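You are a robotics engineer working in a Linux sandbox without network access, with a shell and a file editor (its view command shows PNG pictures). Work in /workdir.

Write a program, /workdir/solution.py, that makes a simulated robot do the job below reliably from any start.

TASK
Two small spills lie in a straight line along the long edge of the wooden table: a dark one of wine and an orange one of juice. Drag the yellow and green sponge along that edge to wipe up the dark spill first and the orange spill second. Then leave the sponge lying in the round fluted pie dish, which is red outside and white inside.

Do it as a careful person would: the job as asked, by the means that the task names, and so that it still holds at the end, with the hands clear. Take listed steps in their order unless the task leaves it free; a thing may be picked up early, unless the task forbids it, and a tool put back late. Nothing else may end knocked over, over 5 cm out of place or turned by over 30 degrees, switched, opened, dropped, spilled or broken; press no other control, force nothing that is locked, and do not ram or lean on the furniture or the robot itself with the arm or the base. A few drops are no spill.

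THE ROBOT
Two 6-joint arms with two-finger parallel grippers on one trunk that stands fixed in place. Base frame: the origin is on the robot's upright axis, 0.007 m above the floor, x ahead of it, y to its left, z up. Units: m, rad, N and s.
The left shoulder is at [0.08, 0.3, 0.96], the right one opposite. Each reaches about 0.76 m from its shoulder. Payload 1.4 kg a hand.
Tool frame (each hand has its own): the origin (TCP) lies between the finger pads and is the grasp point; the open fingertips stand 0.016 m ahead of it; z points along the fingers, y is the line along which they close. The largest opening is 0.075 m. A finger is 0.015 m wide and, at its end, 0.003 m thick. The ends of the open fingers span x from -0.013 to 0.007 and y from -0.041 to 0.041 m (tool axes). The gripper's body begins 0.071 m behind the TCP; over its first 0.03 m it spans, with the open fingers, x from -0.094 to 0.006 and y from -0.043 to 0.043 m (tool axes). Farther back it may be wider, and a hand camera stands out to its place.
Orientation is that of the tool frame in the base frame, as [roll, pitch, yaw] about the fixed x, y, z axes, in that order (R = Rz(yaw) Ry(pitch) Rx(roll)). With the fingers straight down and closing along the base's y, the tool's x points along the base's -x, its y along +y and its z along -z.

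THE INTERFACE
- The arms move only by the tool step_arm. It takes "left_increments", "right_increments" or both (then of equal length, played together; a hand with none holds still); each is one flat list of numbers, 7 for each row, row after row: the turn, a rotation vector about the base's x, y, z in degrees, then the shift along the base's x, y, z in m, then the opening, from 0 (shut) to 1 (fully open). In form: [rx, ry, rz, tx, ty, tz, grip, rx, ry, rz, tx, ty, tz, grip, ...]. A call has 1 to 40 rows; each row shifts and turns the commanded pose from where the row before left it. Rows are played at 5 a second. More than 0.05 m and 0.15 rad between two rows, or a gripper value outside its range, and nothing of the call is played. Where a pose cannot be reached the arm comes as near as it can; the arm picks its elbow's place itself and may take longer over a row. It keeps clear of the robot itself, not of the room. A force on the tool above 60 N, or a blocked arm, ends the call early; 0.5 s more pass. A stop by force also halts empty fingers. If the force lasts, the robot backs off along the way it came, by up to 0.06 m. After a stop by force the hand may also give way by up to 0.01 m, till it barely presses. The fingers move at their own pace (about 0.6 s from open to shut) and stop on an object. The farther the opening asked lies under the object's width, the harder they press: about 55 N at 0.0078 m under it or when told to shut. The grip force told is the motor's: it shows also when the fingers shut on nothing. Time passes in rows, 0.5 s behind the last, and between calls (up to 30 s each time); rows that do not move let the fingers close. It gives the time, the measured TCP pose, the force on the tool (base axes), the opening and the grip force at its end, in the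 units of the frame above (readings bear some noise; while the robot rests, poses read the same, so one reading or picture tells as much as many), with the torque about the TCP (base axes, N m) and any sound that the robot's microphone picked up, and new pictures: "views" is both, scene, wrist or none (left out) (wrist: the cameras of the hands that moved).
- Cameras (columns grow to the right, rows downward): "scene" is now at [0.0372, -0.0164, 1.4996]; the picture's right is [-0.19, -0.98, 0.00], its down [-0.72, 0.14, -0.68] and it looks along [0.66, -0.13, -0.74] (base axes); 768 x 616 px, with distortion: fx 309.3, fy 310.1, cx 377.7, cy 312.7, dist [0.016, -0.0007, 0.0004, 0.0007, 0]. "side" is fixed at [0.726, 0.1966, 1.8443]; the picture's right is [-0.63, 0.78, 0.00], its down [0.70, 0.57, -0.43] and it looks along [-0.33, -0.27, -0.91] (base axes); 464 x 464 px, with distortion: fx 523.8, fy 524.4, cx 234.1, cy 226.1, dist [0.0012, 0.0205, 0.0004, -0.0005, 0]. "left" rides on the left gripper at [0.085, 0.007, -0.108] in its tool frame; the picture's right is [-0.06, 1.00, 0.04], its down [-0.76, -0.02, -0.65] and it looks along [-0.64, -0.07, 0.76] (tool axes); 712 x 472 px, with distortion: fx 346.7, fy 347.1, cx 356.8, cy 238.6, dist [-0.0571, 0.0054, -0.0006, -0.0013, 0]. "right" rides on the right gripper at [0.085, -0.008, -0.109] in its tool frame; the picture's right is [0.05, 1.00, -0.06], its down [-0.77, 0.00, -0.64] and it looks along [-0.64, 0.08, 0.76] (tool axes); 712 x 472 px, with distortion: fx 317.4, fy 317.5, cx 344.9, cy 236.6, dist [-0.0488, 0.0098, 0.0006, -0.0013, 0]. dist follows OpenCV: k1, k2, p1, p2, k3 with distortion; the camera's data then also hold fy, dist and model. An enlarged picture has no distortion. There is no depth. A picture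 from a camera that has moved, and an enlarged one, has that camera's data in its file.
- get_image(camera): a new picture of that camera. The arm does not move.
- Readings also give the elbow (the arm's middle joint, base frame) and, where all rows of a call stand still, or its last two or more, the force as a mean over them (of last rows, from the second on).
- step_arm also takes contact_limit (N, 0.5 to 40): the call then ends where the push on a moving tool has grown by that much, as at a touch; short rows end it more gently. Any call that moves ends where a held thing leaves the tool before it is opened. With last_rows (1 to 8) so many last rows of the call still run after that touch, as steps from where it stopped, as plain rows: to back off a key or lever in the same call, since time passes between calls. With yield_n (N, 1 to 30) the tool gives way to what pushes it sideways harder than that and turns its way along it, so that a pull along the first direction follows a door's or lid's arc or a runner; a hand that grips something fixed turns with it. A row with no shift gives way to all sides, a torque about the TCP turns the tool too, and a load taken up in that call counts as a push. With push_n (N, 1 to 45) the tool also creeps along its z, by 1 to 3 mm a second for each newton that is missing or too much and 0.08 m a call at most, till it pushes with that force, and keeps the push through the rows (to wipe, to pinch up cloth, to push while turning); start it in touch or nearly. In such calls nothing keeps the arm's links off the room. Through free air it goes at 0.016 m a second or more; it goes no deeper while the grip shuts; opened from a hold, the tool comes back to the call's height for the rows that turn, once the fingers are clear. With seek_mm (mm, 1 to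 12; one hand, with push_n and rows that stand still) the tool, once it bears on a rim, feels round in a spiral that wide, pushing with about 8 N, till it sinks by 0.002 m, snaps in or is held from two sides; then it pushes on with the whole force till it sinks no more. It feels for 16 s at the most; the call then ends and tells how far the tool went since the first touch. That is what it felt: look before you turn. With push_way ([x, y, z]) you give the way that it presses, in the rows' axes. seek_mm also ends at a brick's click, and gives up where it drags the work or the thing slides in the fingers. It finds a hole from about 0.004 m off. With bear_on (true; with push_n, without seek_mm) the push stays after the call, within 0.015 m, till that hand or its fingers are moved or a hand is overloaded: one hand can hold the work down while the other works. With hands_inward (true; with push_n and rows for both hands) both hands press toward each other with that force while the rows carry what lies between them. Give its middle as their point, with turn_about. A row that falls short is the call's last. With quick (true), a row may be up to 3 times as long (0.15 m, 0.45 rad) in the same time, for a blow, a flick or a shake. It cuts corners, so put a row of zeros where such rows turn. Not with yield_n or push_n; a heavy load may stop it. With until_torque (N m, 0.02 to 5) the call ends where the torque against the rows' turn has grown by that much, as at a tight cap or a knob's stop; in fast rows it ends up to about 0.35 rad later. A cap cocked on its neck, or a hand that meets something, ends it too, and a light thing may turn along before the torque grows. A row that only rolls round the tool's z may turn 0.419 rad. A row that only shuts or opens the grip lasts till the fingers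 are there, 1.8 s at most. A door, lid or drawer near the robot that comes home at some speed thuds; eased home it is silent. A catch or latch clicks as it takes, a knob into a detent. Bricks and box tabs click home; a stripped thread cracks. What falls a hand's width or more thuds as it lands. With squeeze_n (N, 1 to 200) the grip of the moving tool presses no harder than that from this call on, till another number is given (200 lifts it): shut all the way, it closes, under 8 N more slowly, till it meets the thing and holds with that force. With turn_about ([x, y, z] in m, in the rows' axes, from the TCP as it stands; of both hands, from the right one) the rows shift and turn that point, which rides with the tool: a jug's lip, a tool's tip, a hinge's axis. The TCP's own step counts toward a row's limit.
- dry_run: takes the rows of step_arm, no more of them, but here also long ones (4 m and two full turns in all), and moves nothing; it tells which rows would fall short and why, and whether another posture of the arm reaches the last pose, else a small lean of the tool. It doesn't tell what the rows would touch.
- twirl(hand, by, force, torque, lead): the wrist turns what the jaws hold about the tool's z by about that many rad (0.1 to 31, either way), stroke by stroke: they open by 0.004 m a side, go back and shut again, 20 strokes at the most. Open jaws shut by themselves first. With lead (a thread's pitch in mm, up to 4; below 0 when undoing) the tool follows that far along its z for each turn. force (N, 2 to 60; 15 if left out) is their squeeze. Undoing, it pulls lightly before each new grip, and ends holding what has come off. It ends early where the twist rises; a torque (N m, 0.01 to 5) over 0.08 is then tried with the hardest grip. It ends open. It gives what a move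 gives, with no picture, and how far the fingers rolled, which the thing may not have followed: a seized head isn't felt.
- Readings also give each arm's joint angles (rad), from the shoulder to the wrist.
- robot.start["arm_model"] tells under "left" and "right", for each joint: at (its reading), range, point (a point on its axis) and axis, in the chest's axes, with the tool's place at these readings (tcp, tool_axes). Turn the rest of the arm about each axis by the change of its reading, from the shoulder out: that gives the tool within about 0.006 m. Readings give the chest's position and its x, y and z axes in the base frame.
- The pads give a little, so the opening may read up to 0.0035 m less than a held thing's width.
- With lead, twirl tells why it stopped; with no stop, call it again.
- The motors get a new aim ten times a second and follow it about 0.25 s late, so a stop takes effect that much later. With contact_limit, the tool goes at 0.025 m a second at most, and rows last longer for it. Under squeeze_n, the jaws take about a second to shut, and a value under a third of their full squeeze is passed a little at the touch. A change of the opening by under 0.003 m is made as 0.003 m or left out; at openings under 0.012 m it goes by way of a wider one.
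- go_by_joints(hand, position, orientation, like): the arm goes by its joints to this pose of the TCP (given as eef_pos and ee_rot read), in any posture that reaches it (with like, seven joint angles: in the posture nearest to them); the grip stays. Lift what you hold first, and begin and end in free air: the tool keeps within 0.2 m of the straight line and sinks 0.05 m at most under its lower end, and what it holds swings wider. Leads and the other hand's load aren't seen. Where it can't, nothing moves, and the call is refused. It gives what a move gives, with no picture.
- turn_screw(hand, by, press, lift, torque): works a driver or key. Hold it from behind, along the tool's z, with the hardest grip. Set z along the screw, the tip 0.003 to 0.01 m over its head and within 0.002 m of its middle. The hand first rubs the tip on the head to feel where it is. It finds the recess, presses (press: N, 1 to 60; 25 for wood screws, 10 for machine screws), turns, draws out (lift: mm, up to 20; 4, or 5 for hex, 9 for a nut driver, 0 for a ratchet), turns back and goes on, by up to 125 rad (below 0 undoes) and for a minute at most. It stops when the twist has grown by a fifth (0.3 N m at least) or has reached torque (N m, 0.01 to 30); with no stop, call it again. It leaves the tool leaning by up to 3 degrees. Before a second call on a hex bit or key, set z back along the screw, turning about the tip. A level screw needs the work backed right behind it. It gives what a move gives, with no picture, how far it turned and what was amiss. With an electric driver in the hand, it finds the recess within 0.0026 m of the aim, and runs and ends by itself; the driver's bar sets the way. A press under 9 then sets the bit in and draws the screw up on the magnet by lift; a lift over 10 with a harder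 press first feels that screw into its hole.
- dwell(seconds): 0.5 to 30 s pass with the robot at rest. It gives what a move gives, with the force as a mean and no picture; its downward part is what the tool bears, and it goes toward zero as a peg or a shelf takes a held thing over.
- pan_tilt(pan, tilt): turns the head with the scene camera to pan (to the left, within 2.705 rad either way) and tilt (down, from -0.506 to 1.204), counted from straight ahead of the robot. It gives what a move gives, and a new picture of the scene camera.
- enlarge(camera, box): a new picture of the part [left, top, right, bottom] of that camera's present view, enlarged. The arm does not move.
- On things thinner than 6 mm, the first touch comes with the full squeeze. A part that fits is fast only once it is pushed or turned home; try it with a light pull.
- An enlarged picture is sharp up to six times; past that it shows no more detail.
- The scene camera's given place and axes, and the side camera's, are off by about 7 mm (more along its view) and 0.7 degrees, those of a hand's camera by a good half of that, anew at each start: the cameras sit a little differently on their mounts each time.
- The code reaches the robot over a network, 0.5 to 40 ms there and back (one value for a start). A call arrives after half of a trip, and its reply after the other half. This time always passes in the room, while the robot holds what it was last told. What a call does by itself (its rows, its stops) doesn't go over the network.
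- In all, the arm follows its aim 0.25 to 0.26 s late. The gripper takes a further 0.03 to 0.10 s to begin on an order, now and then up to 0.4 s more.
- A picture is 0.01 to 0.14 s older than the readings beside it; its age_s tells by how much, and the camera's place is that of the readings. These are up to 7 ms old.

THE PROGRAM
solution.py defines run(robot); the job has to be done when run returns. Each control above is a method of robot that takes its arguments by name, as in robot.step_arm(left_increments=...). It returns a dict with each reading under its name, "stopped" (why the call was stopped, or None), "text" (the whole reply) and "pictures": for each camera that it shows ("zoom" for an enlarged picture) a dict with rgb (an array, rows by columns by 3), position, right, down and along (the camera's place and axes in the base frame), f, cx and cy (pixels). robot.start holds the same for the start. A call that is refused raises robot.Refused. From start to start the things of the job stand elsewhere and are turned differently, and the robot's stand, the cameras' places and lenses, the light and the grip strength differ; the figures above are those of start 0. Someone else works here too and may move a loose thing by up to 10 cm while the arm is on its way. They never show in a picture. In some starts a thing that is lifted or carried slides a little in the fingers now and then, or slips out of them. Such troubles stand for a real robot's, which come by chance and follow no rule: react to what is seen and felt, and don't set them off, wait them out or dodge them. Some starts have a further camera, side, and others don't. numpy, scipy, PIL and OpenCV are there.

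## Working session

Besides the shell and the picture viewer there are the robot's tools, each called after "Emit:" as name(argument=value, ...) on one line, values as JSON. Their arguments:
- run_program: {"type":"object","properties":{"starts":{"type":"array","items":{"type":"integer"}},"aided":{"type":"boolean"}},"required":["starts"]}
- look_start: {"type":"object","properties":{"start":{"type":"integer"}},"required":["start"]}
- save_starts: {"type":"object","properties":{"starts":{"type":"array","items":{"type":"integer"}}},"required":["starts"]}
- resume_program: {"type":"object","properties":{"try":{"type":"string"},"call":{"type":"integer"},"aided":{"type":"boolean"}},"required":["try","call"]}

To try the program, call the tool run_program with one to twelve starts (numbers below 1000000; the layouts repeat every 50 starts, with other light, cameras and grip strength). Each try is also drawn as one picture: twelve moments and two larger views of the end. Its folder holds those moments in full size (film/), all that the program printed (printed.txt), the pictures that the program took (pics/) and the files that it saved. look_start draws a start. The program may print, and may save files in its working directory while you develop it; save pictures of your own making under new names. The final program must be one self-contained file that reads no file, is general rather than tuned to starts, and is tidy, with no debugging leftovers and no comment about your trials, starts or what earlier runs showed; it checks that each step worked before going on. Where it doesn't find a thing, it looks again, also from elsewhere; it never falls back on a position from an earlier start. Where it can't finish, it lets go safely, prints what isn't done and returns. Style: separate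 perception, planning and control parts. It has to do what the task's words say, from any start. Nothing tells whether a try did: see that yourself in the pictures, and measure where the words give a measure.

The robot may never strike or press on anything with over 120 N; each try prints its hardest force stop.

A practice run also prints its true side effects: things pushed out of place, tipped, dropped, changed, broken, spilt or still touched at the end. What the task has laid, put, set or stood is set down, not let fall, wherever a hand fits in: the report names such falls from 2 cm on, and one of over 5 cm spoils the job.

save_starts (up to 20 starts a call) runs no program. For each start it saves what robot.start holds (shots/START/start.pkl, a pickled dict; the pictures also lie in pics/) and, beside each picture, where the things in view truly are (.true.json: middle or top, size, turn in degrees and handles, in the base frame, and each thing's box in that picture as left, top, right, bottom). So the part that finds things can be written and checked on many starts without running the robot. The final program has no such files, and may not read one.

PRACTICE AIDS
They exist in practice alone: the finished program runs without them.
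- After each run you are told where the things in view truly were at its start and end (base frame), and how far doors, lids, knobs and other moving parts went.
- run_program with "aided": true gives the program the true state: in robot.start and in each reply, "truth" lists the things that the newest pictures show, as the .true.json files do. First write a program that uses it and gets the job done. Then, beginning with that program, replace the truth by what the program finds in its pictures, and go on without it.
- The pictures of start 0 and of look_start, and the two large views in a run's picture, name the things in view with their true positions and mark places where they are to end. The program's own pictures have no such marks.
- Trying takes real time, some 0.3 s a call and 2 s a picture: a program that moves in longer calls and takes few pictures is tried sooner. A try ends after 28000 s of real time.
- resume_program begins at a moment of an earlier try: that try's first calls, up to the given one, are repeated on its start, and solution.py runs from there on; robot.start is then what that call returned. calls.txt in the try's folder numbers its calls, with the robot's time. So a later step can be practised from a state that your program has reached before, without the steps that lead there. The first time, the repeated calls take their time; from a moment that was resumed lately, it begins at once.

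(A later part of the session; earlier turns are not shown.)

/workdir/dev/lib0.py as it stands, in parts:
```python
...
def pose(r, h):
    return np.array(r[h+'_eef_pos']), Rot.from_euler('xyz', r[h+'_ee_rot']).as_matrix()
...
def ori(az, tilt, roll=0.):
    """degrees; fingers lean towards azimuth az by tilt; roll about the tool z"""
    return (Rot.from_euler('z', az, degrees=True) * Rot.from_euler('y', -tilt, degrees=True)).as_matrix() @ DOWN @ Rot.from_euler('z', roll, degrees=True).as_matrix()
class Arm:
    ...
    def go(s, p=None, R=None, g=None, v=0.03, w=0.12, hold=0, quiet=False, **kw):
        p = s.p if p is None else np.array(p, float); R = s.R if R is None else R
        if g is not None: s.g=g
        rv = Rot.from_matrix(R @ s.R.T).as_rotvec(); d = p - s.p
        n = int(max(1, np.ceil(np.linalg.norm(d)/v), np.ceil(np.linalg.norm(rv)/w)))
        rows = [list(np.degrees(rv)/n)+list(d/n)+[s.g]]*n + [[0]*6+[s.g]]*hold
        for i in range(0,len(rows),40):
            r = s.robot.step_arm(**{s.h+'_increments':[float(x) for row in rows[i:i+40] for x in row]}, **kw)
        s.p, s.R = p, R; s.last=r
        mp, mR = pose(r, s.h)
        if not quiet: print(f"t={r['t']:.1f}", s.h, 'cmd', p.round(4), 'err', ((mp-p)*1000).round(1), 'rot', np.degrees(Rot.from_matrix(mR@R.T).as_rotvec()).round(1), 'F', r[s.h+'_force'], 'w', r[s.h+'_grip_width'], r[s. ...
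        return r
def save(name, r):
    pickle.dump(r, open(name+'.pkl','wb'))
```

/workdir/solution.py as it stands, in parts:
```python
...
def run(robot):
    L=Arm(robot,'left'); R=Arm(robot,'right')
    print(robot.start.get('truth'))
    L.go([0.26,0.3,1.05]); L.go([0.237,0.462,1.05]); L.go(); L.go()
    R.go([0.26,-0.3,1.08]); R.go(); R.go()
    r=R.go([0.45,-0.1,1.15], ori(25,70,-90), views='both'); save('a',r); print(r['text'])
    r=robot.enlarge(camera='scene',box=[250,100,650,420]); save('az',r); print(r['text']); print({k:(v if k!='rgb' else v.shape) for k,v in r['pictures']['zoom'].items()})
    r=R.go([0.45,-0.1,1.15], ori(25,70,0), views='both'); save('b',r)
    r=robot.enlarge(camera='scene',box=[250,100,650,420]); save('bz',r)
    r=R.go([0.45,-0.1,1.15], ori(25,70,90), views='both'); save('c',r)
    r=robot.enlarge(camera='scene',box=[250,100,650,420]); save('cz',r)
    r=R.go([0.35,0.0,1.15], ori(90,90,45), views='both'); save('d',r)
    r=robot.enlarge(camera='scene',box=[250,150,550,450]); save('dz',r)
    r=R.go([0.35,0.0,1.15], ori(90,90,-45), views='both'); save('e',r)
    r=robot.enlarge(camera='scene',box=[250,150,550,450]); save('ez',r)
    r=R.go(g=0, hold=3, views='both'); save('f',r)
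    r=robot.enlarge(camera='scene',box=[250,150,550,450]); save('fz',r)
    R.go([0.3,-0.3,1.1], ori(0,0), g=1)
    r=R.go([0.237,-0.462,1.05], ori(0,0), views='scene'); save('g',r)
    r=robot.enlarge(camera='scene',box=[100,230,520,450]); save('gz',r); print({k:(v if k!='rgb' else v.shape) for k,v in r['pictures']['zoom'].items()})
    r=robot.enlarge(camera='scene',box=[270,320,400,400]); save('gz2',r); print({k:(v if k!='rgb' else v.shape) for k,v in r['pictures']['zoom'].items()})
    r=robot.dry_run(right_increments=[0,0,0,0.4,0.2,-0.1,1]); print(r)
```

```bash
cd /workdir/runs/003_start0; ls . pics film; cut -c1-260 printed.txt | grep -v "^left_\|^right_\|^chest" | head -40; cut -c1-150 calls.txt | head -30
```

```text
.:
a.pkl
az.pkl
b.pkl
bz.pkl
c.pkl
calls.txt
cz.pkl
d.pkl
dz.pkl
e.pkl
ez.pkl
f.pkl
film
film.png
fz.pkl
g.pkl
gz.pkl
gz2.pkl
pics
printed.txt
solution.py

film:
00_0s.png
01_7s.png
02_12s.png
03_12s.png
04_16s.png
05_19s.png
06_22s.png
07_26s.png
08_28s.png
09_28s.png
10_34s.png
11_35s.png

pics:
000_left.json
000_left.png
000_right.json
000_right.png
000_scene.json
000_scene.png
000_side.json
000_side.png
009_right.json
009_right.png
009_scene.json
009_scene.png
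010_zoom.json
010_zoom.png
011_right.json
011_right.png
011_scene.json
011_scene.png
012_zoom.json
012_zoom.png
013_right.json
013_right.png
013_scene.json
013_scene.png
014_zoom.json
014_zoom.png
015_right.json
015_right.png
015_scene.json
015_scene.png
016_zoom.json
016_zoom.png
017_right.json
017_right.png
017_scene.json
017_scene.png
018_zoom.json
018_zoom.png
019_right.json
019_right.png
019_scene.json
019_scene.png
020_zoom.json
020_zoom.png
022_scene.json
022_scene.png
023_zoom.json
023_zoom.png
024_zoom.json
024_zoom.png
[{'name': 'sponge', 'centre': [0.485, -0.246, 0.909], 'corners': [[0.451, -0.288, 0.91], [0.511, -0.294, 0.896], [0.52, -0.205, 0.896], [0.46, -0.199, 0.896]], 'top_z': 0.924}, {'name': 'pie dish', 'centre': [0.677, 0.079, 0.914], 'size': [0.272, 0.274, 0.043]
t=1.8 left cmd [0.26 0.3  1.05] err [  3.1  -0.6 -20.6] rot [-0.1  0.7  0.1] F [-0.2, -0.8, -2.5] w 0.0749 0.0 q [-0.002, -0.066, 0.0, 1.696, 1.525, 1.564, 0.0] None
t=3.5 left cmd [0.237 0.462 1.05 ] err [  3.1  -2.4 -17.2] rot [0.2 0.2 0.1] F [-1.7, -1.5, -1.3] w 0.0749 0.1 q [-0.618, 0.035, 0.0, 1.581, 1.532, 1.573, -0.616] None
t=4.2 left cmd [0.237 0.462 1.05 ] err [  3.1  -2.3 -17.2] rot [0.3 0.2 0.1] F [-0.9, -1.9, -2.4] w 0.0749 0.1 q [-0.62, 0.033, 0.0, 1.581, 1.532, 1.573, -0.618] None
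t=4.9 left cmd [0.237 0.462 1.05 ] err [  3.1  -2.3 -17.2] rot [0.3 0.2 0.1] F [-0.4, -2.7, -2.3] w 0.0749 0.1 q [-0.62, 0.033, 0.0, 1.581, 1.532, 1.573, -0.618] None
t=6.6 right cmd [ 0.26 -0.3   1.08] err [ 10.1  13.4 -50.3] rot [-0.1  0.6 -0.2] F [-0.6, 1.6, -3.3] w 0.0749 0.1 q [0.058, -0.04, 0.0, 1.67, 1.525, 1.578, 0.061] None
t=7.3 right cmd [ 0.26 -0.3   1.08] err [  9.9  13.3 -49.6] rot [-0.1  0.5 -0.2] F [-0.4, 1.1, -1.5] w 0.0749 0.1 q [0.058, -0.04, 0.0, 1.667, 1.527, 1.578, 0.059] None
t=8.0 right cmd [ 0.26 -0.3   1.08] err [  9.9  13.3 -49.6] rot [-0.1  0.5 -0.2] F [-0.5, 0.5, -2.6] w 0.0749 0.1 q [0.058, -0.04, 0.0, 1.667, 1.527, 1.578, 0.059] None
t=12.3 right cmd [ 0.45 -0.1   1.15] err [  5.8   9.7 -43.7] rot [ 0.2 -0.2 -0.4] F [0.3, 0.6, 2.1] w 0.0749 0.0 q [0.665, -0.154, 0.0, 2.094, -0.016, 1.791, -1.489] None
t: 12.3
right joints allow a turn about the tool's z of: [3.491, -0.524]
head pan, tilt: [-0.194, 0.829]
1.94 times; it has an f, cx and cy of its own
{'position': array([ 0.0372, -0.0164,  1.4996]), 'right': array([-0.1928, -0.9812,  0.    ]), 'down': array([-0.7229,  0.142 , -0.6762]), 'along': array([ 0.6635, -0.1303, -0.7367]), 'f': 599.0, 'cx': 247.2, 'cy': 407.7, 'age_s': 0.029, 'rgb': (614, 768, 3)}
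t=15.6 right cmd [ 0.45 -0.1   1.15] err [  8.1  10.8 -48.5] rot [-0.5  0.   0.2] F [-3.6, -3.2, -4.4] w 0.0749 0.1 q [0.511, -0.12, 0.0, 1.918, 0.127, 1.641, 0.017] None
t=19.0 right cmd [ 0.45 -0.1   1.15] err [ 10.4  11.5 -48.5] rot [-0.5  0.4  0.3] F [3.3, 1.8, 1.7] w 0.0749 0.0 q [0.363, -0.157, 0.0, 2.105, -0.017, 1.497, 1.539] None
t=22.2 right cmd [0.35 0.   1.15] err [  8.5   9.9 -46.7] rot [ 0.2  0.2 -0.2] F [-2.1, -1.9, 1.9] w 0.0749 0.1 q [0.412, 0.108, 0.0, 2.061, -0.604, 0.415, 0.794] None
t=25.7 right cmd [0.35 0.   1.15] err [ 10.5  11.3 -48.4] rot [-0.   0.5  0. ] F [2.6, 1.5, -2.5] w 0.0749 0.1 q [0.492, -0.089, 0.0, 2.262, -0.599, 0.492, -0.78] None
t=27.6 right cmd [0.35 0.   1.15] err [ 10.   11.5 -46.9] rot [-0.   0.   0.1] F [1.3, 1.9, 0.2] w 0.0 38.2 q [0.494, -0.093, 0.0, 2.264, -0.602, 0.492, -0.785] None
t=32.5 right cmd [ 0.3 -0.3  1.1] err [ 10.7  28.  -46.3] rot [ 2.5 -5.8  5.6] F [-4.9, -1.3, -4.9] w 0.0749 0.0 q [0.087, 0.038, 0.0, 1.478, 1.522, 1.531, -0.01] None
t=34.5 right cmd [ 0.237 -0.462  1.05 ] err [ 10.7  26.7 -44.6] rot [ 1.6 -5.6  4.9] F [0.6, 1.6, 3.3] w 0.0749 0.0 q [-0.567, -0.079, 0.0, 1.785, 1.37, 1.492, -0.649] None
{'position': array([ 0.0372, -0.0163,  1.4996]), 'right': array([-0.1928, -0.9812,  0.    ]), 'down': array([-0.7229,  0.142 , -0.6762]), 'along': array([ 0.6635, -0.1304, -0.7367]), 'f': 570.2, 'cx': 506.7, 'cy': 257.3, 'age_s': 0.022, 'rgb': (614, 768, 3)}
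{'position': array([ 0.0372, -0.0164,  1.4996]), 'right': array([-0.1928, -0.9812,  0.    ]), 'down': array([-0.7229,  0.142 , -0.6762]), 'along': array([ 0.6635, -0.1304, -0.7367]), 'f': 1829.7, 'cx': 636.1, 'cy': 28.4, 'age_s': 0.032, 'rgb': (614, 768, 3)}
{'stopped': None, 'text': 'right hand would fall short: row 1 (row 1: joint 4 at its end (1 is at the shoulder); short by 0.143 m and 0.0 rad; no clear posture reaches the last pose from here; it does with the tool turned by [0.052, -0.524, -0.017] rad about t
1 1.8 s step_arm
2 3.5 s step_arm
3 4.2 s step_arm
4 4.9 s step_arm
5 6.6 s step_arm
6 7.3 s step_arm
7 8.0 s step_arm
8 12.3 s step_arm
9 12.3 s enlarge
10 15.6 s step_arm
11 15.6 s enlarge
12 19.0 s step_arm
13 19.0 s enlarge
14 22.2 s step_arm
15 22.2 s enlarge
16 25.7 s step_arm
17 25.7 s enlarge
18 27.6 s step_arm
19 27.6 s enlarge
20 32.5 s step_arm
21 34.5 s step_arm
22 34.5 s enlarge
23 34.5 s enlarge
24 34.5 s dry_run
```

View /workdir/runs/003_start0/film.png

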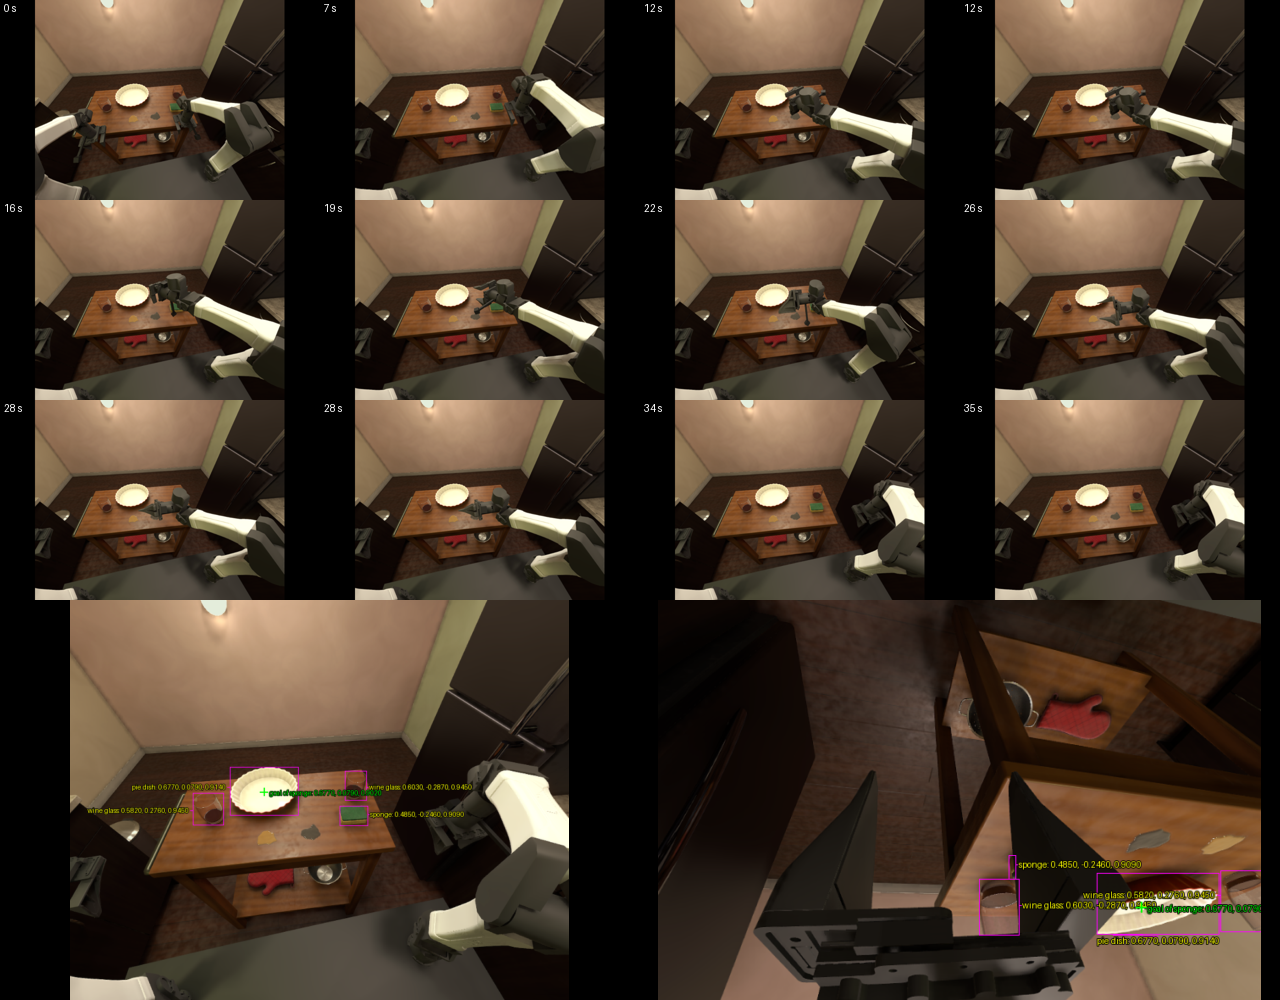

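```bash
cd /workdir; cat > dev/mont.py <<'EOF'
import sys,cv2,numpy as np
# usage: mont.py cols width files...
cols=int(sys.argv[1]); w=int(sys.argv[2]); fs=sys.argv[3:]
ims=[]
for f in fs:
    im=cv2.imread(f); im=cv2.resize(im,(w,int(im.shape[0]*w/im.shape[1])),interpolation=cv2.INTER_AREA)
    cv2.putText(im,'/'.join(f.replace('/pics','').split('/')[-2:])[-30:],(3,14),0,0.45,(0,255,0),1); ims.append(im)
while len(ims)%cols: ims.append(np.zeros_like(ims[-1]))
rows=[]
for r in range(0,len(ims),cols):
    h=max(i.shape[0] for i in ims[r:r+cols]); rows.append(np.hstack([np.pad(i,((0,h-i.shape[0]),(0,0),(0,0))) for i in ims[r:r+cols]]))
cv2.imwrite('/workdir/m.png',np.vstack(rows))
EOF
P=runs/003_start0/pics; python3 dev/mont.py 2 768 $P/016_zoom.png $P/018_zoom.png $P/020_zoom.png $P/019_right.png $P/023_zoom.png $P/024_zoom.png
```

```text
(no output)
```

View /workdir/m.png

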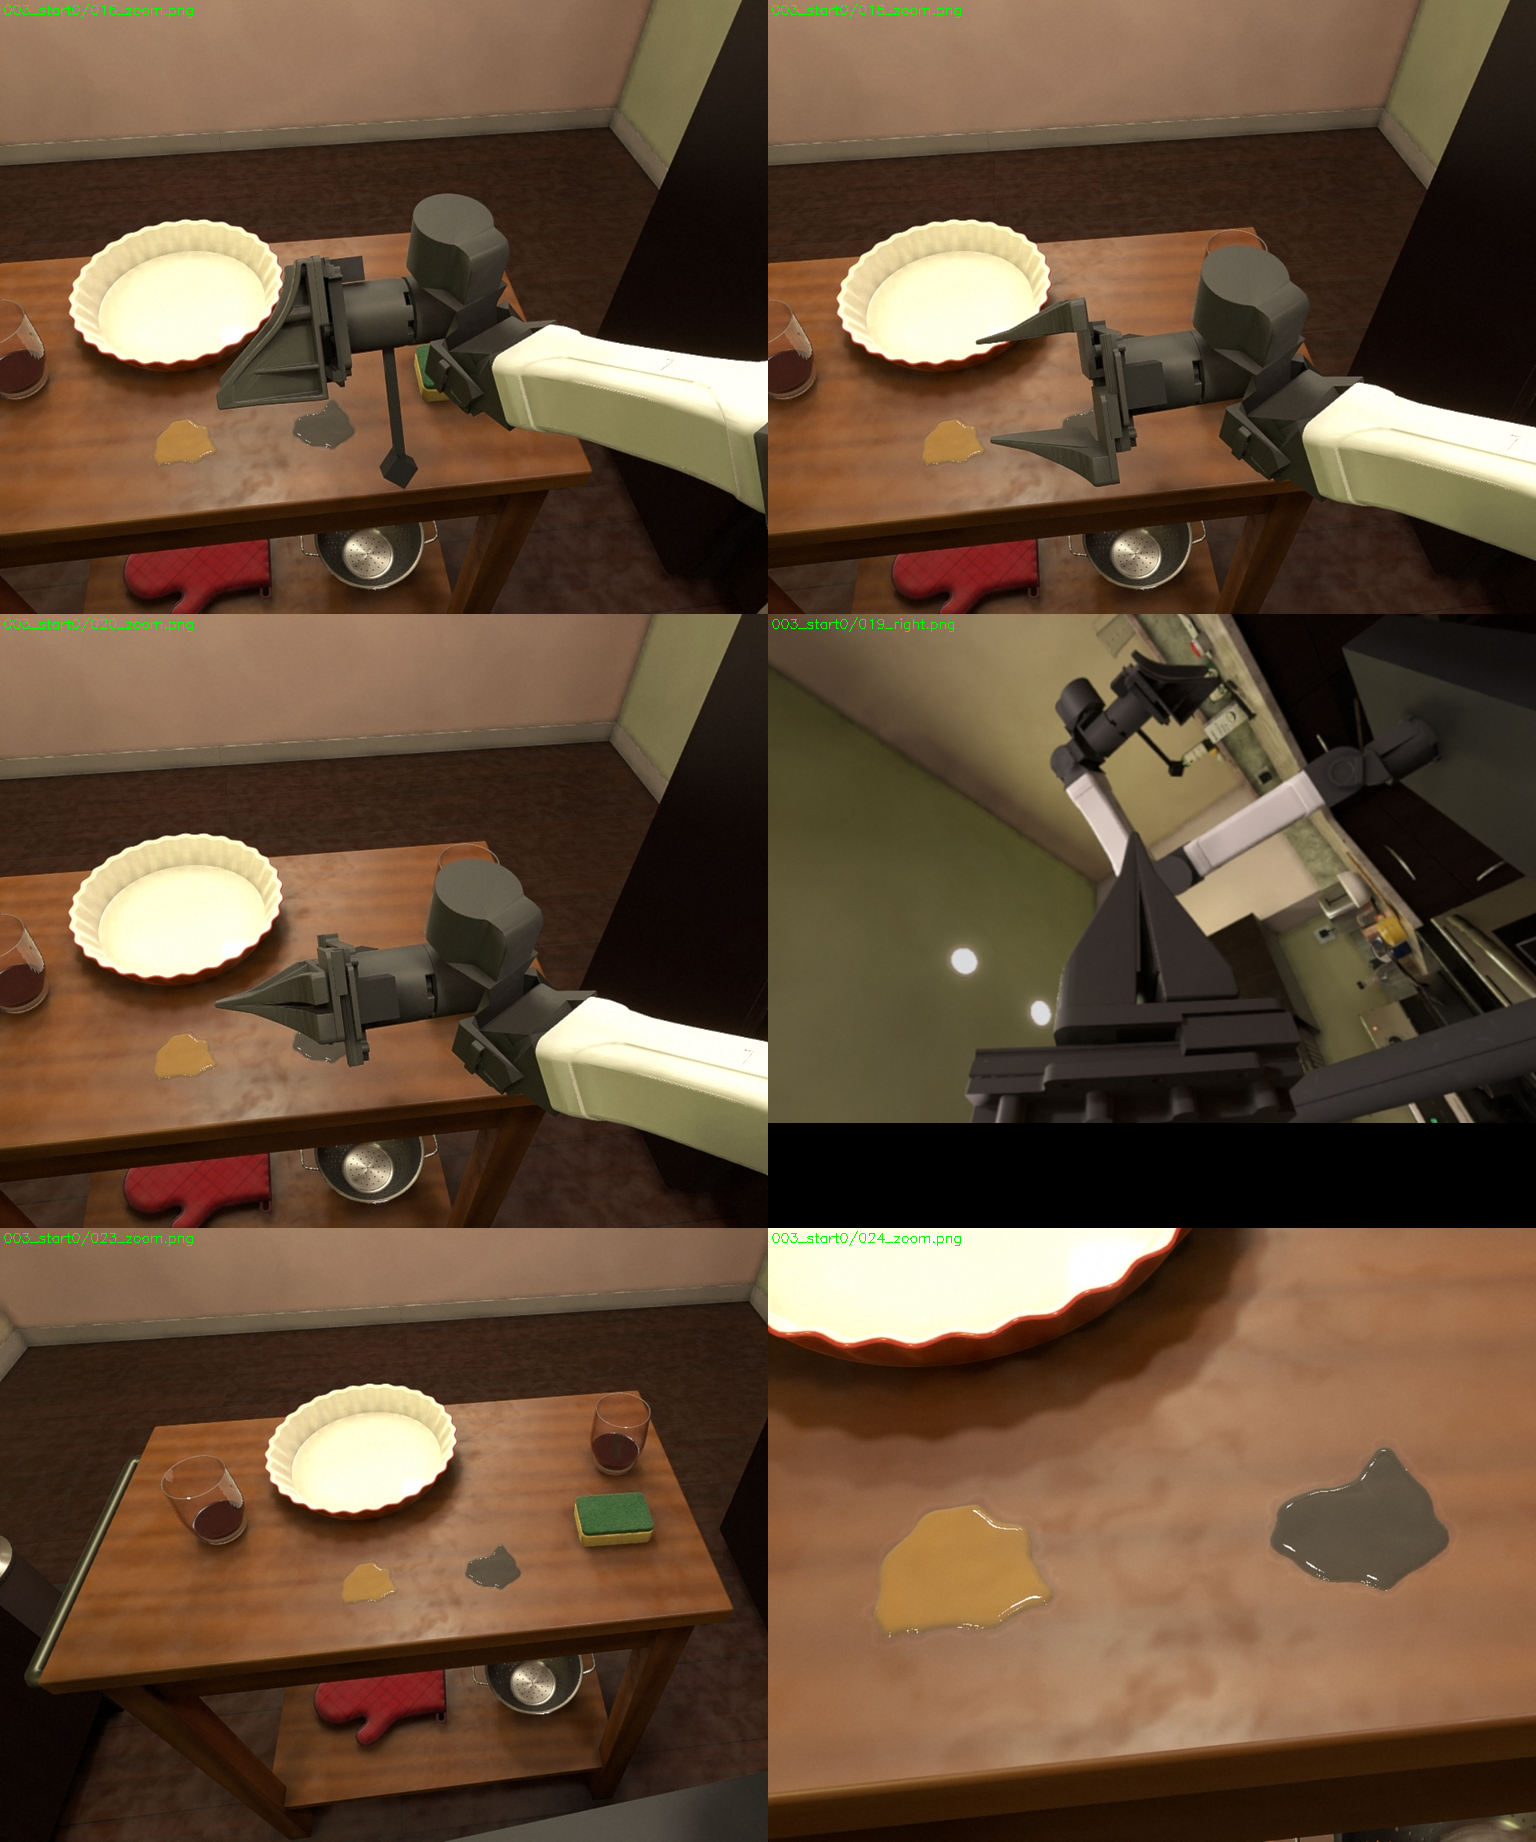

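```bash
cd /workdir; cat > dev/kin.py <<'EOF'
import numpy as np, cv2
from scipy.spatial.transform import Rotation as Rot
class Cam:
    def __init__(s,p):
        s.rgb=p['rgb']; s.pos=np.array(p['position'],float); s.R=np.array([p['right'],p['down'],p['along']],float).T
        u,_,vt=np.linalg.svd(s.R); s.R=u@vt
        s.K=np.array([[p['f'],0,p['cx']],[0,p.get('fy',p['f']),p['cy']],[0,0,1.]]); s.d=np.array(p.get('dist',np.zeros(5)),float)
    def proj(s,X):
        X=np.asarray(X,float); c=(X-s.pos)@s.R; x=c[...,0]/c[...,2]; y=c[...,1]/c[...,2]; r2=x*x+y*y; k1,k2,p1,p2,k3=s.d
        g=1+r2*(k1+r2*(k2+r2*k3)); xd=x*g+2*p1*x*y+p2*(r2+2*x*x); yd=y*g+p1*(r2+2*y*y)+2*p2*x*y
        return np.stack([xd*s.K[0,0]+s.K[0,2],yd*s.K[1,1]+s.K[1,2]],-1)
    def rays(s,px):
        n=cv2.undistortPoints(np.asarray(px,float).reshape(-1,1,2),s.K,s.d).reshape(-1,2)
        return np.c_[n,np.ones(len(n))]@s.R.T
    def onz(s,px,z):
        r=s.rays(px); return s.pos+r*((z-s.pos[2])/r[:,2])[:,None]
    def plan(s,z,x0=0.2,x1=1.0,y0=-0.65,y1=0.75,res=0.002):
        xs=np.arange(x1,x0,-res); ys=np.arange(y1,y0,-res); X,Y=np.meshgrid(xs,ys,indexing='ij')
        m=s.proj(np.stack([X,Y,X*0+z],-1)).astype(np.float32)
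        return cv2.remap(s.rgb,m[...,0],m[...,1],cv2.INTER_LINEAR)
L1=0.264; L2=0.2522; BEND=0.24; L3=0.074; WOFF=np.array([-0.0442,0,-0.1662])
LO=np.array([-2.58,-1.536,0.24,-1.536,0.035,-2.059]); HI=np.array([2.58,2.059,3.054,1.536,3.107,2.059])
def ik(side,p,R):
    """vectorised; side +1 left, -1 right. returns q (..,6) as for the right arm, and spare reach"""
    W=p+R@WOFF-np.array([0.06,0.3*side,0.96]); a=np.arctan2(W[...,1],W[...,0])
    er=np.stack([np.cos(a),np.sin(a),0*a],-1); et=np.stack([-np.sin(a),np.cos(a),0*a],-1)
    z=R[...,2]; pitch=np.arctan2((z*er).sum(-1),z[...,2])%(2*np.pi); yaw=np.arcsin(np.clip((z*et).sum(-1),-1,1))
    r=np.hypot(W[...,0],W[...,1])-0.02-L3*np.sin(pitch); h=W[...,2]-L3*np.cos(pitch); d=np.hypot(r,h)
    e=np.arccos(np.clip((d*d-L1*L1-L2*L2)/(2*L1*L2),-1,1)); q1=np.arctan2(r,h)-np.arctan2(L2*np.sin(e),L1+L2*np.cos(e))
    q3=e+BEND; q4=pitch-q1-q3
    ax5=er*np.cos(pitch)[...,None]+np.array([0,0,-1.])*np.sin(pitch)[...,None]
    q6=np.arctan2(-(R[...,1]*ax5).sum(-1),(R[...,0]*ax5).sum(-1))
    return np.stack([a,q1,q3,q4,np.pi/2-yaw,q6],-1), L1+L2-d
EOF
cat > dev/t1.py <<'EOF'
import sys; sys.path.insert(0,'dev')
from kin import *; from lib0 import *
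for n in 'abcdefg':
    r=pickle.load(open(f'runs/003_start0/{n}.pkl','rb'))
    for h,s in (('right',-1),):
        print(ik(s,*pose(r,h))[0].round(3), r[h+'_joint angles'])
print(ik(1,*pose(r,'left'))[0].round(3), r['left_joint angles'])
r=pickle.load(open('runs/003_start0/d.pkl','rb')); z=pickle.load(open('runs/003_start0/dz.pkl','rb')); c=Cam(z['pictures']['zoom']); p,R=pose(r,'right')
print('cam in tool',R.T@(c.pos-p))
ims=[]
def slice_(c,p,R,f):
    A,B=np.meshgrid(np.arange(0.04,-0.26,-0.0004),np.arange(-0.13,0.13,0.0004))
    m=c.proj(p+f(A,B)@R.T).astype(np.float32); im=cv2.remap(c.rgb,m[...,0],m[...,1],1)[:,:,::-1]; im=(255*(im/255.)**0.6).astype(np.uint8).copy()
    for a in np.arange(0.04,-0.26,-0.02):
        u=int(round((0.04-a)/0.0004)); im[::3,u]=(0,255,0); cv2.putText(im,f'{a*1000:.0f}',(u,12),0,0.4,(255,255,0))
    for b in np.arange(-0.12,0.13,0.02):
        v=int(round((b+0.13)/0.0004)); im[v,::3]=(0,255,0); cv2.putText(im,f'{b*1000:.0f}',(0,v),0,0.4,(255,255,0))
    return im
ims.append(slice_(c,p,R,lambda A,B:np.stack([B,A*0-0.004,A],-1)))
r=pickle.load(open('runs/003_start0/e.pkl','rb')); z=pickle.load(open('runs/003_start0/ez.pkl','rb')); c=Cam(z['pictures']['zoom']); p,R=pose(r,'right')
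print('cam in tool',R.T@(c.pos-p))
ims.append(slice_(c,p,R,lambda A,B:np.stack([A*0,B,A],-1)))
cv2.imwrite('m.png',np.hstack(ims))
for i in range(0,40,3):
    s=pickle.load(open(f'shots/{i}/start.pkl','rb'))
    for h in ('left','right'):
        p,R=pose(s,h); c=Cam(s['pictures'][h]); print(i,h,(R.T@(c.pos-p)).round(3),(R.T@c.R[:,2]).round(2),c.K[0,0],c.rgb.shape[:2],end=' | ')
    print()
EOF
python3 dev/t1.py
```

```text
[ 0.665 -0.154  2.094 -0.015  1.792 -1.488] [0.665, -0.154, 0.0, 2.094, -0.016, 1.791, -1.489]
[ 0.511 -0.12   1.915  0.129  1.641  0.018] [0.511, -0.12, 0.0, 1.918, 0.127, 1.641, 0.017]
[ 0.362 -0.157  2.106 -0.017  1.498  1.539] [0.363, -0.157, 0.0, 2.105, -0.017, 1.497, 1.539]
[ 0.411  0.11   2.06  -0.607  0.415  0.795] [0.412, 0.108, 0.0, 2.061, -0.604, 0.415, 0.794]
[ 0.494 -0.089  2.263 -0.601  0.493 -0.778] [0.492, -0.089, 0.0, 2.262, -0.599, 0.492, -0.78]
[ 0.495 -0.092  2.262 -0.598  0.493 -0.785] [0.494, -0.093, 0.0, 2.264, -0.602, 0.492, -0.785]
[-0.566 -0.076  1.785  1.37   1.492 -0.648] [-0.567, -0.079, 0.0, 1.785, 1.37, 1.492, -0.649]
[0.618 0.035 1.581 1.531 1.569 0.616] [-0.62, 0.033, 0.0, 1.581, 1.532, 1.573, -0.618]
cam in tool [-0.05143638  0.50757423 -0.02649091]
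cam in tool [-0.5104716  -0.04839835 -0.02775828]
0 left [ 0.086  0.007 -0.108] [-0.64 -0.07  0.76] 346.7 (472, 712) | 0 right [ 0.086 -0.009 -0.108] [-0.64  0.08  0.76] 317.4 (472, 712) | 
3 left [ 0.084  0.004 -0.105] [-0.56  0.    0.83] 302.9 (472, 712) | 3 right [ 0.088 -0.007 -0.107] [-0.58  0.01  0.82] 317.7 (472, 712) | 
6 left [ 0.084  0.007 -0.106] [-0.65 -0.04  0.76] 361.8 (472, 712) | 6 right [ 0.085 -0.009 -0.104] [-0.67  0.07  0.74] 350.9 (472, 712) | 
9 left [ 0.083  0.007 -0.103] [-0.66 -0.03  0.75] 307.8 (472, 712) | 9 right [ 0.082 -0.013 -0.107] [-0.6   0.06  0.8 ] 346.3 (472, 712) | 
12 left [ 0.081  0.003 -0.104] [-0.57 -0.09  0.82] 380.4 (472, 712) | 12 right [ 0.087 -0.005 -0.109] [-0.56  0.03  0.83] 354.5 (472, 712) | 
15 left [ 0.077  0.01  -0.103] [-0.66 -0.09  0.74] 296.4 (472, 712) | 15 right [ 0.084 -0.004 -0.104] [-0.61  0.12  0.79] 325.7 (472, 712) | 
18 left [ 0.086  0.003 -0.107] [-0.55 -0.04  0.84] 309.4 (472, 712) | 18 right [ 0.079 -0.009 -0.104] [-0.56  0.04  0.83] 295.7 (472, 712) | 
21 left [ 0.084  0.007 -0.107] [-0.56 -0.09  0.82] 316.1 (472, 712) | 21 right [ 0.083 -0.012 -0.109] [-0.54  0.05  0.84] 344.3 (472, 712) | 
24 left [ 0.083  0.013 -0.104] [-0.65 -0.1   0.75] 316.7 (472, 712) | 24 right [ 0.086 -0.003 -0.107] [-0.63  0.05  0.77] 354.4 (472, 712) | 
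27 left [ 0.082  0.003 -0.105] [-0.61 -0.09  0.79] 354.2 (472, 712) | 27 right [ 0.083 -0.008 -0.106] [-0.61  0.09  0.79] 310.9 (472, 712) | 
30 left [ 0.08   0.005 -0.107] [-0.58 -0.12  0.81] 337.8 (472, 712) | 30 right [ 0.083 -0.005 -0.103] [-0.56  0.04  0.83] 291.9 (472, 712) | 
33 left [ 0.084  0.008 -0.107] [-0.58 -0.1   0.81] 350.5 (472, 712) | 33 right [ 0.084 -0.012 -0.104] [-0.56  0.07  0.83] 345.7 (472, 712) | 
36 left [ 0.082  0.008 -0.107] [-0.54 -0.09  0.84] 313.6 (472, 712) | 36 right [ 0.084 -0.014 -0.105] [-0.6   0.12  0.79] 324.2 (472, 712) | 
39 left [ 0.079  0.007 -0.104] [-0.56 -0.01  0.83] 350.7 (472, 712) | 39 right [ 0.088 -0.011 -0.105] [-0.61  0.05  0.79] 279.4 (472, 712) | 
```

View /workdir/m.png

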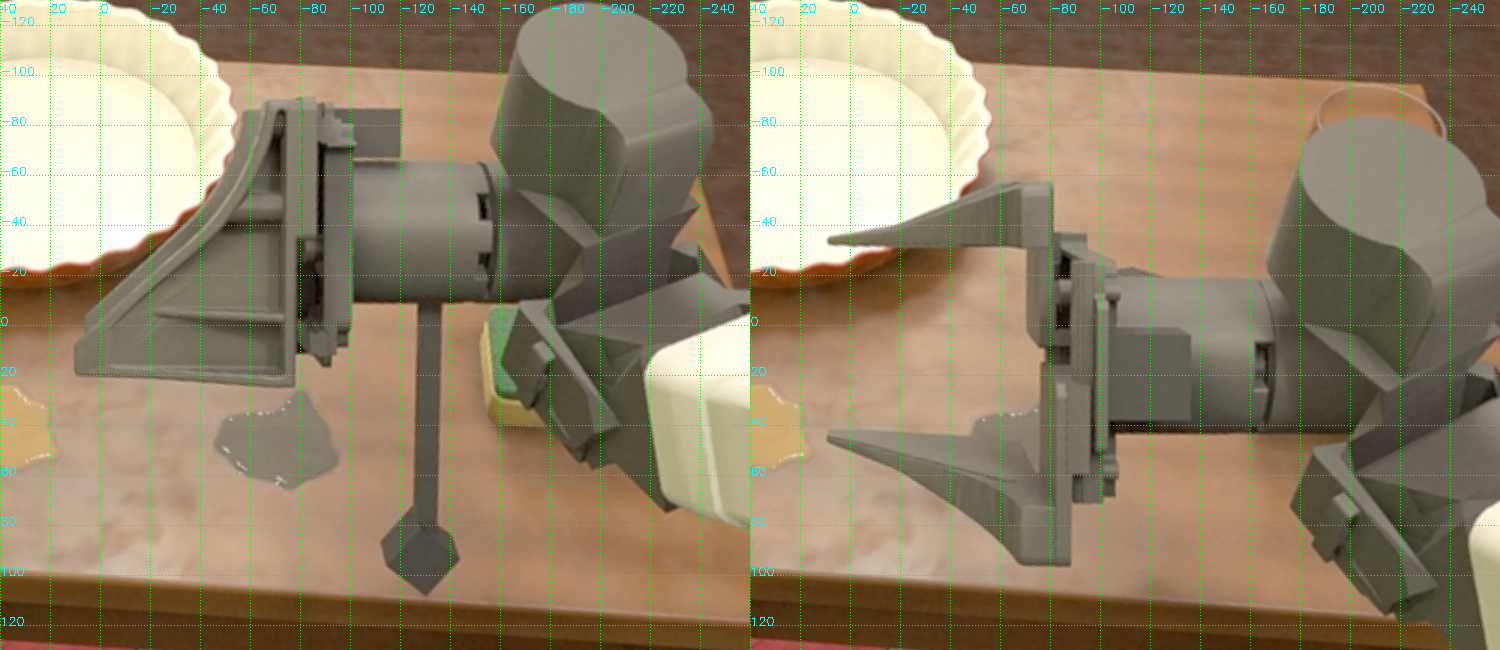

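```bash
cd /workdir; cat > dev/t2.py <<'EOF'
import sys; sys.path.insert(0,'dev')
from kin import *; from lib0 import *
ims=[]
for i in [23,10,18,6,12,21]:
    s=pickle.load(open(f'shots/{i}/start.pkl','rb'))
    t=json.load(open(f'shots/{i}/pics/000_scene.true.json'))['things']
    z=t[1]['foot_top_z'][0]
    im=Cam(s['pictures']['scene']).plan(z)[:,:,::-1].copy()
    px=lambda p:(int(round((0.75-p[1])/0.002)),int(round((1-p[0])/0.002)))
    for x in np.arange(0.2,1,0.1): im[px([x,0])[1]-1,::4]=(0,255,0); cv2.putText(im,f'{x:.1f}',(0,px([x,0])[1]),0,0.4,(255,255,0))
    for y in np.arange(-0.6,0.75,0.1): im[::4,px([0,y])[0]]=(0,255,0); cv2.putText(im,f'{y:.1f}',(px([0,y])[0],10),0,0.4,(255,255,0))
    for th in t:
        if 'corners' in th: cv2.polylines(im,[np.array([px(c) for c in th['corners']])],True,(255,0,255))
        else: cv2.circle(im,px(th['centre']),int(th['size'][0]/0.004),(255,0,255))
    cv2.putText(im,str(i),(30,40),0,0.8,(255,255,255))
    ims.append(im)
cv2.imwrite('m.png',np.vstack([np.hstack(ims[r*2:r*2+2]) for r in range(3)]))
EOF
python3 dev/t2.py
```

```text
(no output)
```

View /workdir/m.png

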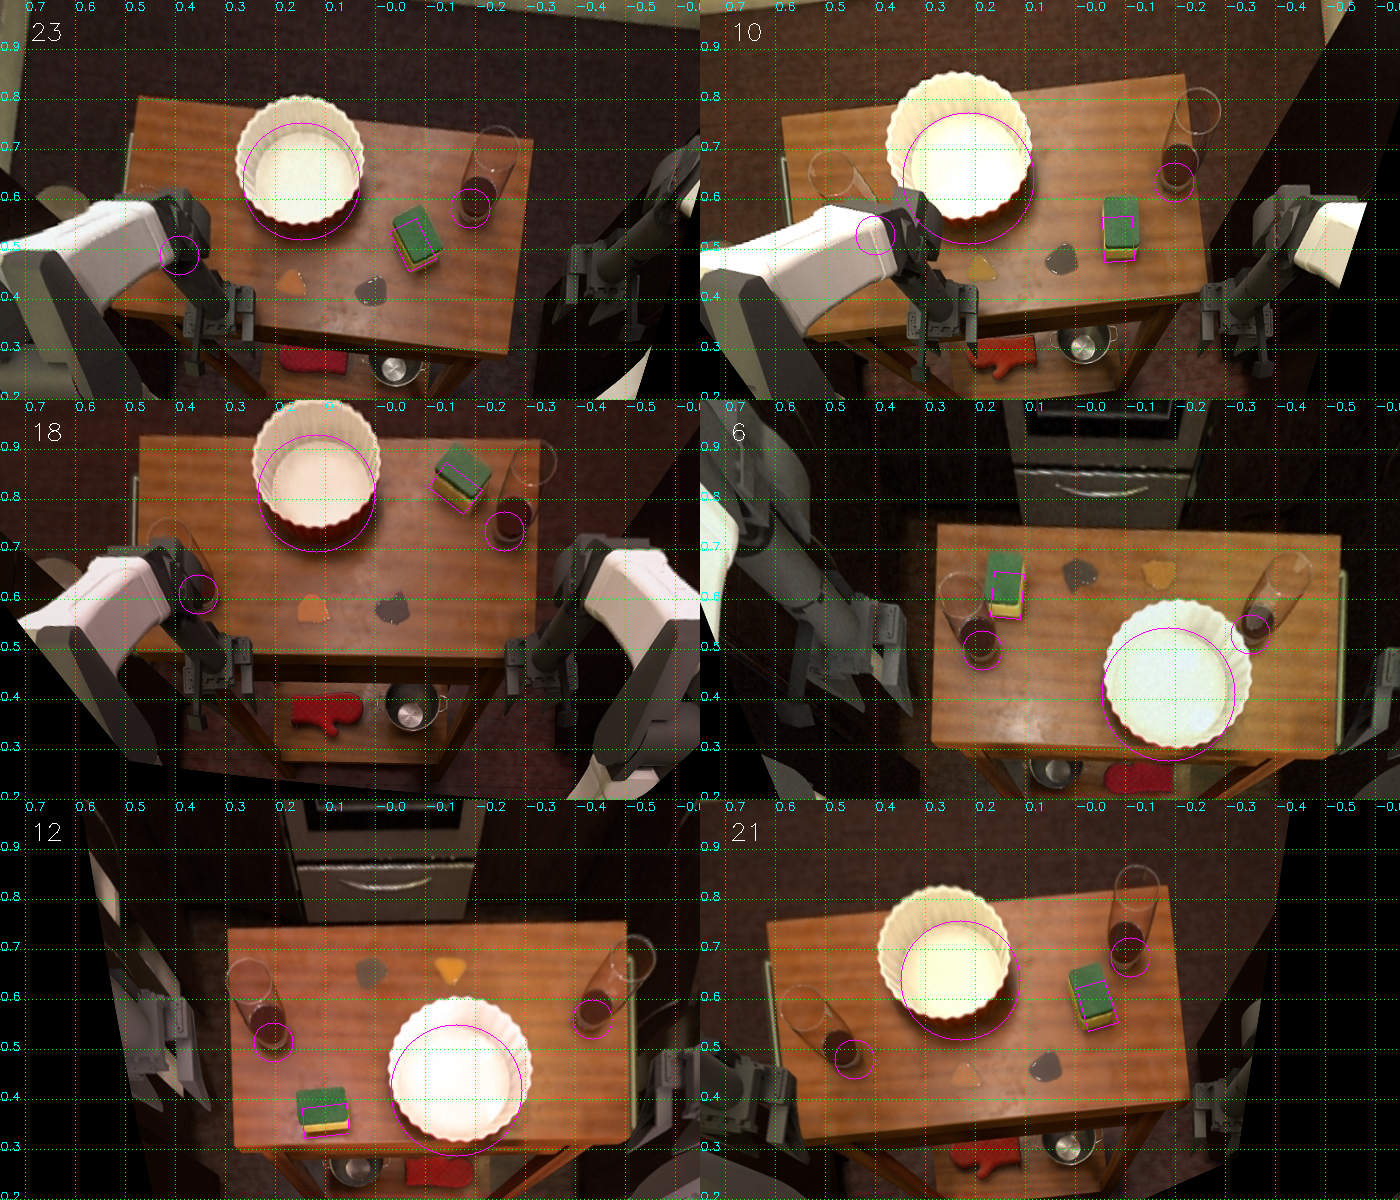

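```bash
cd /workdir; cat >> dev/lib0.py <<'EOF'
def sp(r):
    for t in r.get('truth',[]):
        if t['name']=='sponge': return t
def zoom(robot, X, half=0.13, cam='scene'):
    p=robot.start['pictures'][cam]; d=np.array(X)-p['position']; z=d@p['along']
    u=p['cx']+p['f']*(d@p['right'])/z; v=p['cy']+p['f']*(d@p['down'])/z; h=half*p['f']/z
    r=robot.enlarge(camera=cam,box=[int(max(0,u-h)),int(max(0,v-h*.8)),int(u+h),int(v+h*.8)]); print('   ',sp(r)); return r
EOF
cat dev/lib0.py > solution.py; cat >> solution.py <<'EOF'
def run(robot):
    L=Arm(robot,'left'); R=Arm(robot,'right')
    s=sp(robot.start); c=np.array(s['centre']); zt=0.905
    L.go([0.28,0.3,1.02]); L.go([0.237,0.462,1.03])
    R.go([0.36,-0.38,1.02],ori(0,15))
    O=ori(27,35); u=np.array([np.cos(np.radians(27)),np.sin(np.radians(27)),0])
    g=c-0.01*u
    R.go([0.42,-0.15,1.08],O)
    r=R.go(g+[0,0,0.07],O,views='wrist'); save('a',r)
    r=R.go(g+[0,0,0.04],O,views='wrist'); save('b',r)
    r=R.go(g+[0,0,0.006],O,v=0.01,views='wrist'); save('c',r); zoom(robot,c)
    r=R.go(g=0.7,hold=3,views='wrist')
    r=R.go(g=0.6,hold=3)
    r=R.go(g=0.5,hold=3,views='wrist'); zoom(robot,c)
    r=R.go(g+[0,0,0.06],views='wrist'); zoom(robot,c)
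    a=np.array([0.39,-0.07,g[2]]); b=np.array([0.405,0.09,g[2]]); e=np.array([0.42,0.22,g[2]])
    R.go(a+[0,0,0.04],ori(20,35))
    for dz in (0.015,0.01,0.005,0,-0.005,-0.01):
        r=R.go(a+[0,0,dz],v=0.01,hold=3)
    zoom(robot,a)
    r=R.go(b+[0,0,-0.01],v=0.015,views='wrist'); zoom(robot,b,0.2)
    r=R.go(e+[0,0,-0.01],ori(40,35),v=0.015,views='wrist'); zoom(robot,b,0.2)
    R.go([0.40,0.18,1.0]); R.go([0.4,-0.2,1.05],views='wrist'); zoom(robot,b,0.2)
    R.go([0.42,-0.1,g[2]+0.005],v=0.015); R.go(g=1,hold=3); R.go([0.4,-0.1,1.02]);  zoom(robot,b,0.25)
EOF
```

```text
(no output)
```

Emit:
run_program(starts=[23], aided=true)

```text
start 23: the program ran to its end; ended at 40 s after 33 calls; force stops 0; side effects: none; picture: runs/004_start23/film.png
truly, at the start (base frame, m): sponge middle [0.51, -0.075, 0.922]; pie dish middle [0.638, 0.148, 0.927], turned -1.0 degrees; wine glass middle [0.49, 0.392, 0.958], turned 92.0 degrees; wine glass middle [0.584, -0.191, 0.958], turned 122.0 degrees
truly, at the end (base frame, m): sponge middle [0.425, -0.123, 0.922]; pie dish middle [0.638, 0.148, 0.927], turned -1.0 degrees; wine glass middle [0.584, -0.191, 0.958], turned 122.0 degrees; wine glass middle [0.49, 0.392, 0.958], turned 92.0 degrees
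0.6, 3.5] w 0.0361 4.6 q [0.654, 0.138, 0.0, 1.932, 0.438, 1.74, 0.244] None
t=23.9 right cmd [ 0.39  -0.07   0.917] err [ 5.1  4.5 19.2] rot [ 1.6 -2.4  0.4] F [-1.4, -0.8, 6.1] w 0.0365 5.1 q [0.654, 0.138, 0.0, 1.944, 0.419, 1.742, 0.244] None
t=25.2 right cmd [ 0.39  -0.07   0.912] err [ 5.8  5.1 22.5] rot [ 1.9 -2.7  0.5] F [-1.2, -0.4, 4.5] w 0.0365 5.0 q [0.654, 0.138, 0.0, 1.955, 0.4, 1.742, 0.244] None
    {'name': 'sponge', 'centre': [0.401, -0.058, 0.922], 'corners': [[0.349, -0.043, 0.911], [0.372, -0.103, 0.911], [0.453, -0.072, 0.909], [0.431, -0.014, 0.922]], 'top_z': 0.939}
t=28.0 right cmd [0.405 0.09  0.912] err [12.6 -8.  25.9] rot [ 0.4 -4.  -0.9] F [-4.9, -10.2, 0.8] w 0.0365 5.4 q [0.894, 0.609, 0.0, 1.283, 0.658, 1.923, 0.445] None
    {'name': 'sponge', 'centre': [0.426, 0.086, 0.922], 'corners': [[0.375, 0.1, 0.908], [0.397, 0.041, 0.913], [0.478, 0.068, 0.912], [0.459, 0.128, 0.933]], 'top_z': 0.94}
t=30.2 right cmd [0.42  0.22  0.912] err [  5.8 -33.1  32. ] rot [ 2.6 -3.9 -5.6] F [-3.7, -5.9, 4.5] w 0.0365 5.1 q [0.972, 1.143, 0.0, 0.305, 1.035, 1.81, 0.29] None
    {'name': 'sponge', 'centre': [0.438, 0.197, 0.922], 'corners': [[0.385, 0.199, 0.909], [0.42, 0.147, 0.913], [0.492, 0.194, 0.91], [0.459, 0.247, 0.934]], 'top_z': 0.94}
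t=31.6 right cmd [0.4  0.18 1.  ] err [  0.  -29.6   3.5] rot [ 0.8 -1.1 -5. ] F [-2.1, -3.3, -1.4] w 0.0361 4.7 q [0.963, 0.979, 0.0, 0.349, 1.208, 1.777, 0.286] None
t=34.7 right cmd [ 0.4  -0.2   1.05] err [ -1.5 -30.1   0.3] rot [ 0.7 -0.1 -5. ] F [-0.4, 0.3, -3.5] w 0.0361 4.2 q [0.117, -0.056, 0.0, 1.667, 0.972, 1.285, -0.41] None
    {'name': 'sponge', 'centre': [0.407, -0.223, 1.034], 'corners': [[0.353, -0.221, 1.022], [0.39, -0.273, 1.023], [0.46, -0.224, 1.022], [0.424, -0.172, 1.021]], 'top_z': 1.053}
t=37.5 right cmd [ 0.42  -0.1    0.927] err [ -0.9 -31.   11.9] rot [ 1.4 -1.7 -4.3] F [0.3, -0.4, 2.8] w 0.0361 4.7 q [0.403, 0.094, 0.0, 1.977, 0.431, 1.438, -0.176] None
t=39.0 right cmd [ 0.42  -0.1    0.927] err [ -1.4 -31.2  10.9] rot [ 1.4 -1.6 -4.2] F [-1.1, -1.5, 2.0] w 0.0749 0.2 q [0.403, 0.094, 0.0, 1.981, 0.429, 1.438, -0.176] None
t=40.4 right cmd [ 0.4  -0.1   1.02] err [ -1.7 -31.3   0.4] rot [ 1.  -0.6 -4. ] F [-1.8, -0.6, -4.5] w 0.0749 0.0 q [0.428, 0.01, 0.0, 1.733, 0.782, 1.447, -0.161] None
    {'name': 'sponge', 'centre': [0.425, -0.123, 0.922], 'corners': [[0.371, -0.124, 0.908], [0.406, -0.173, 0.908], [0.479, -0.122, 0.908], [0.445, -0.073, 0.908]], 'top_z': 0.937}
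```

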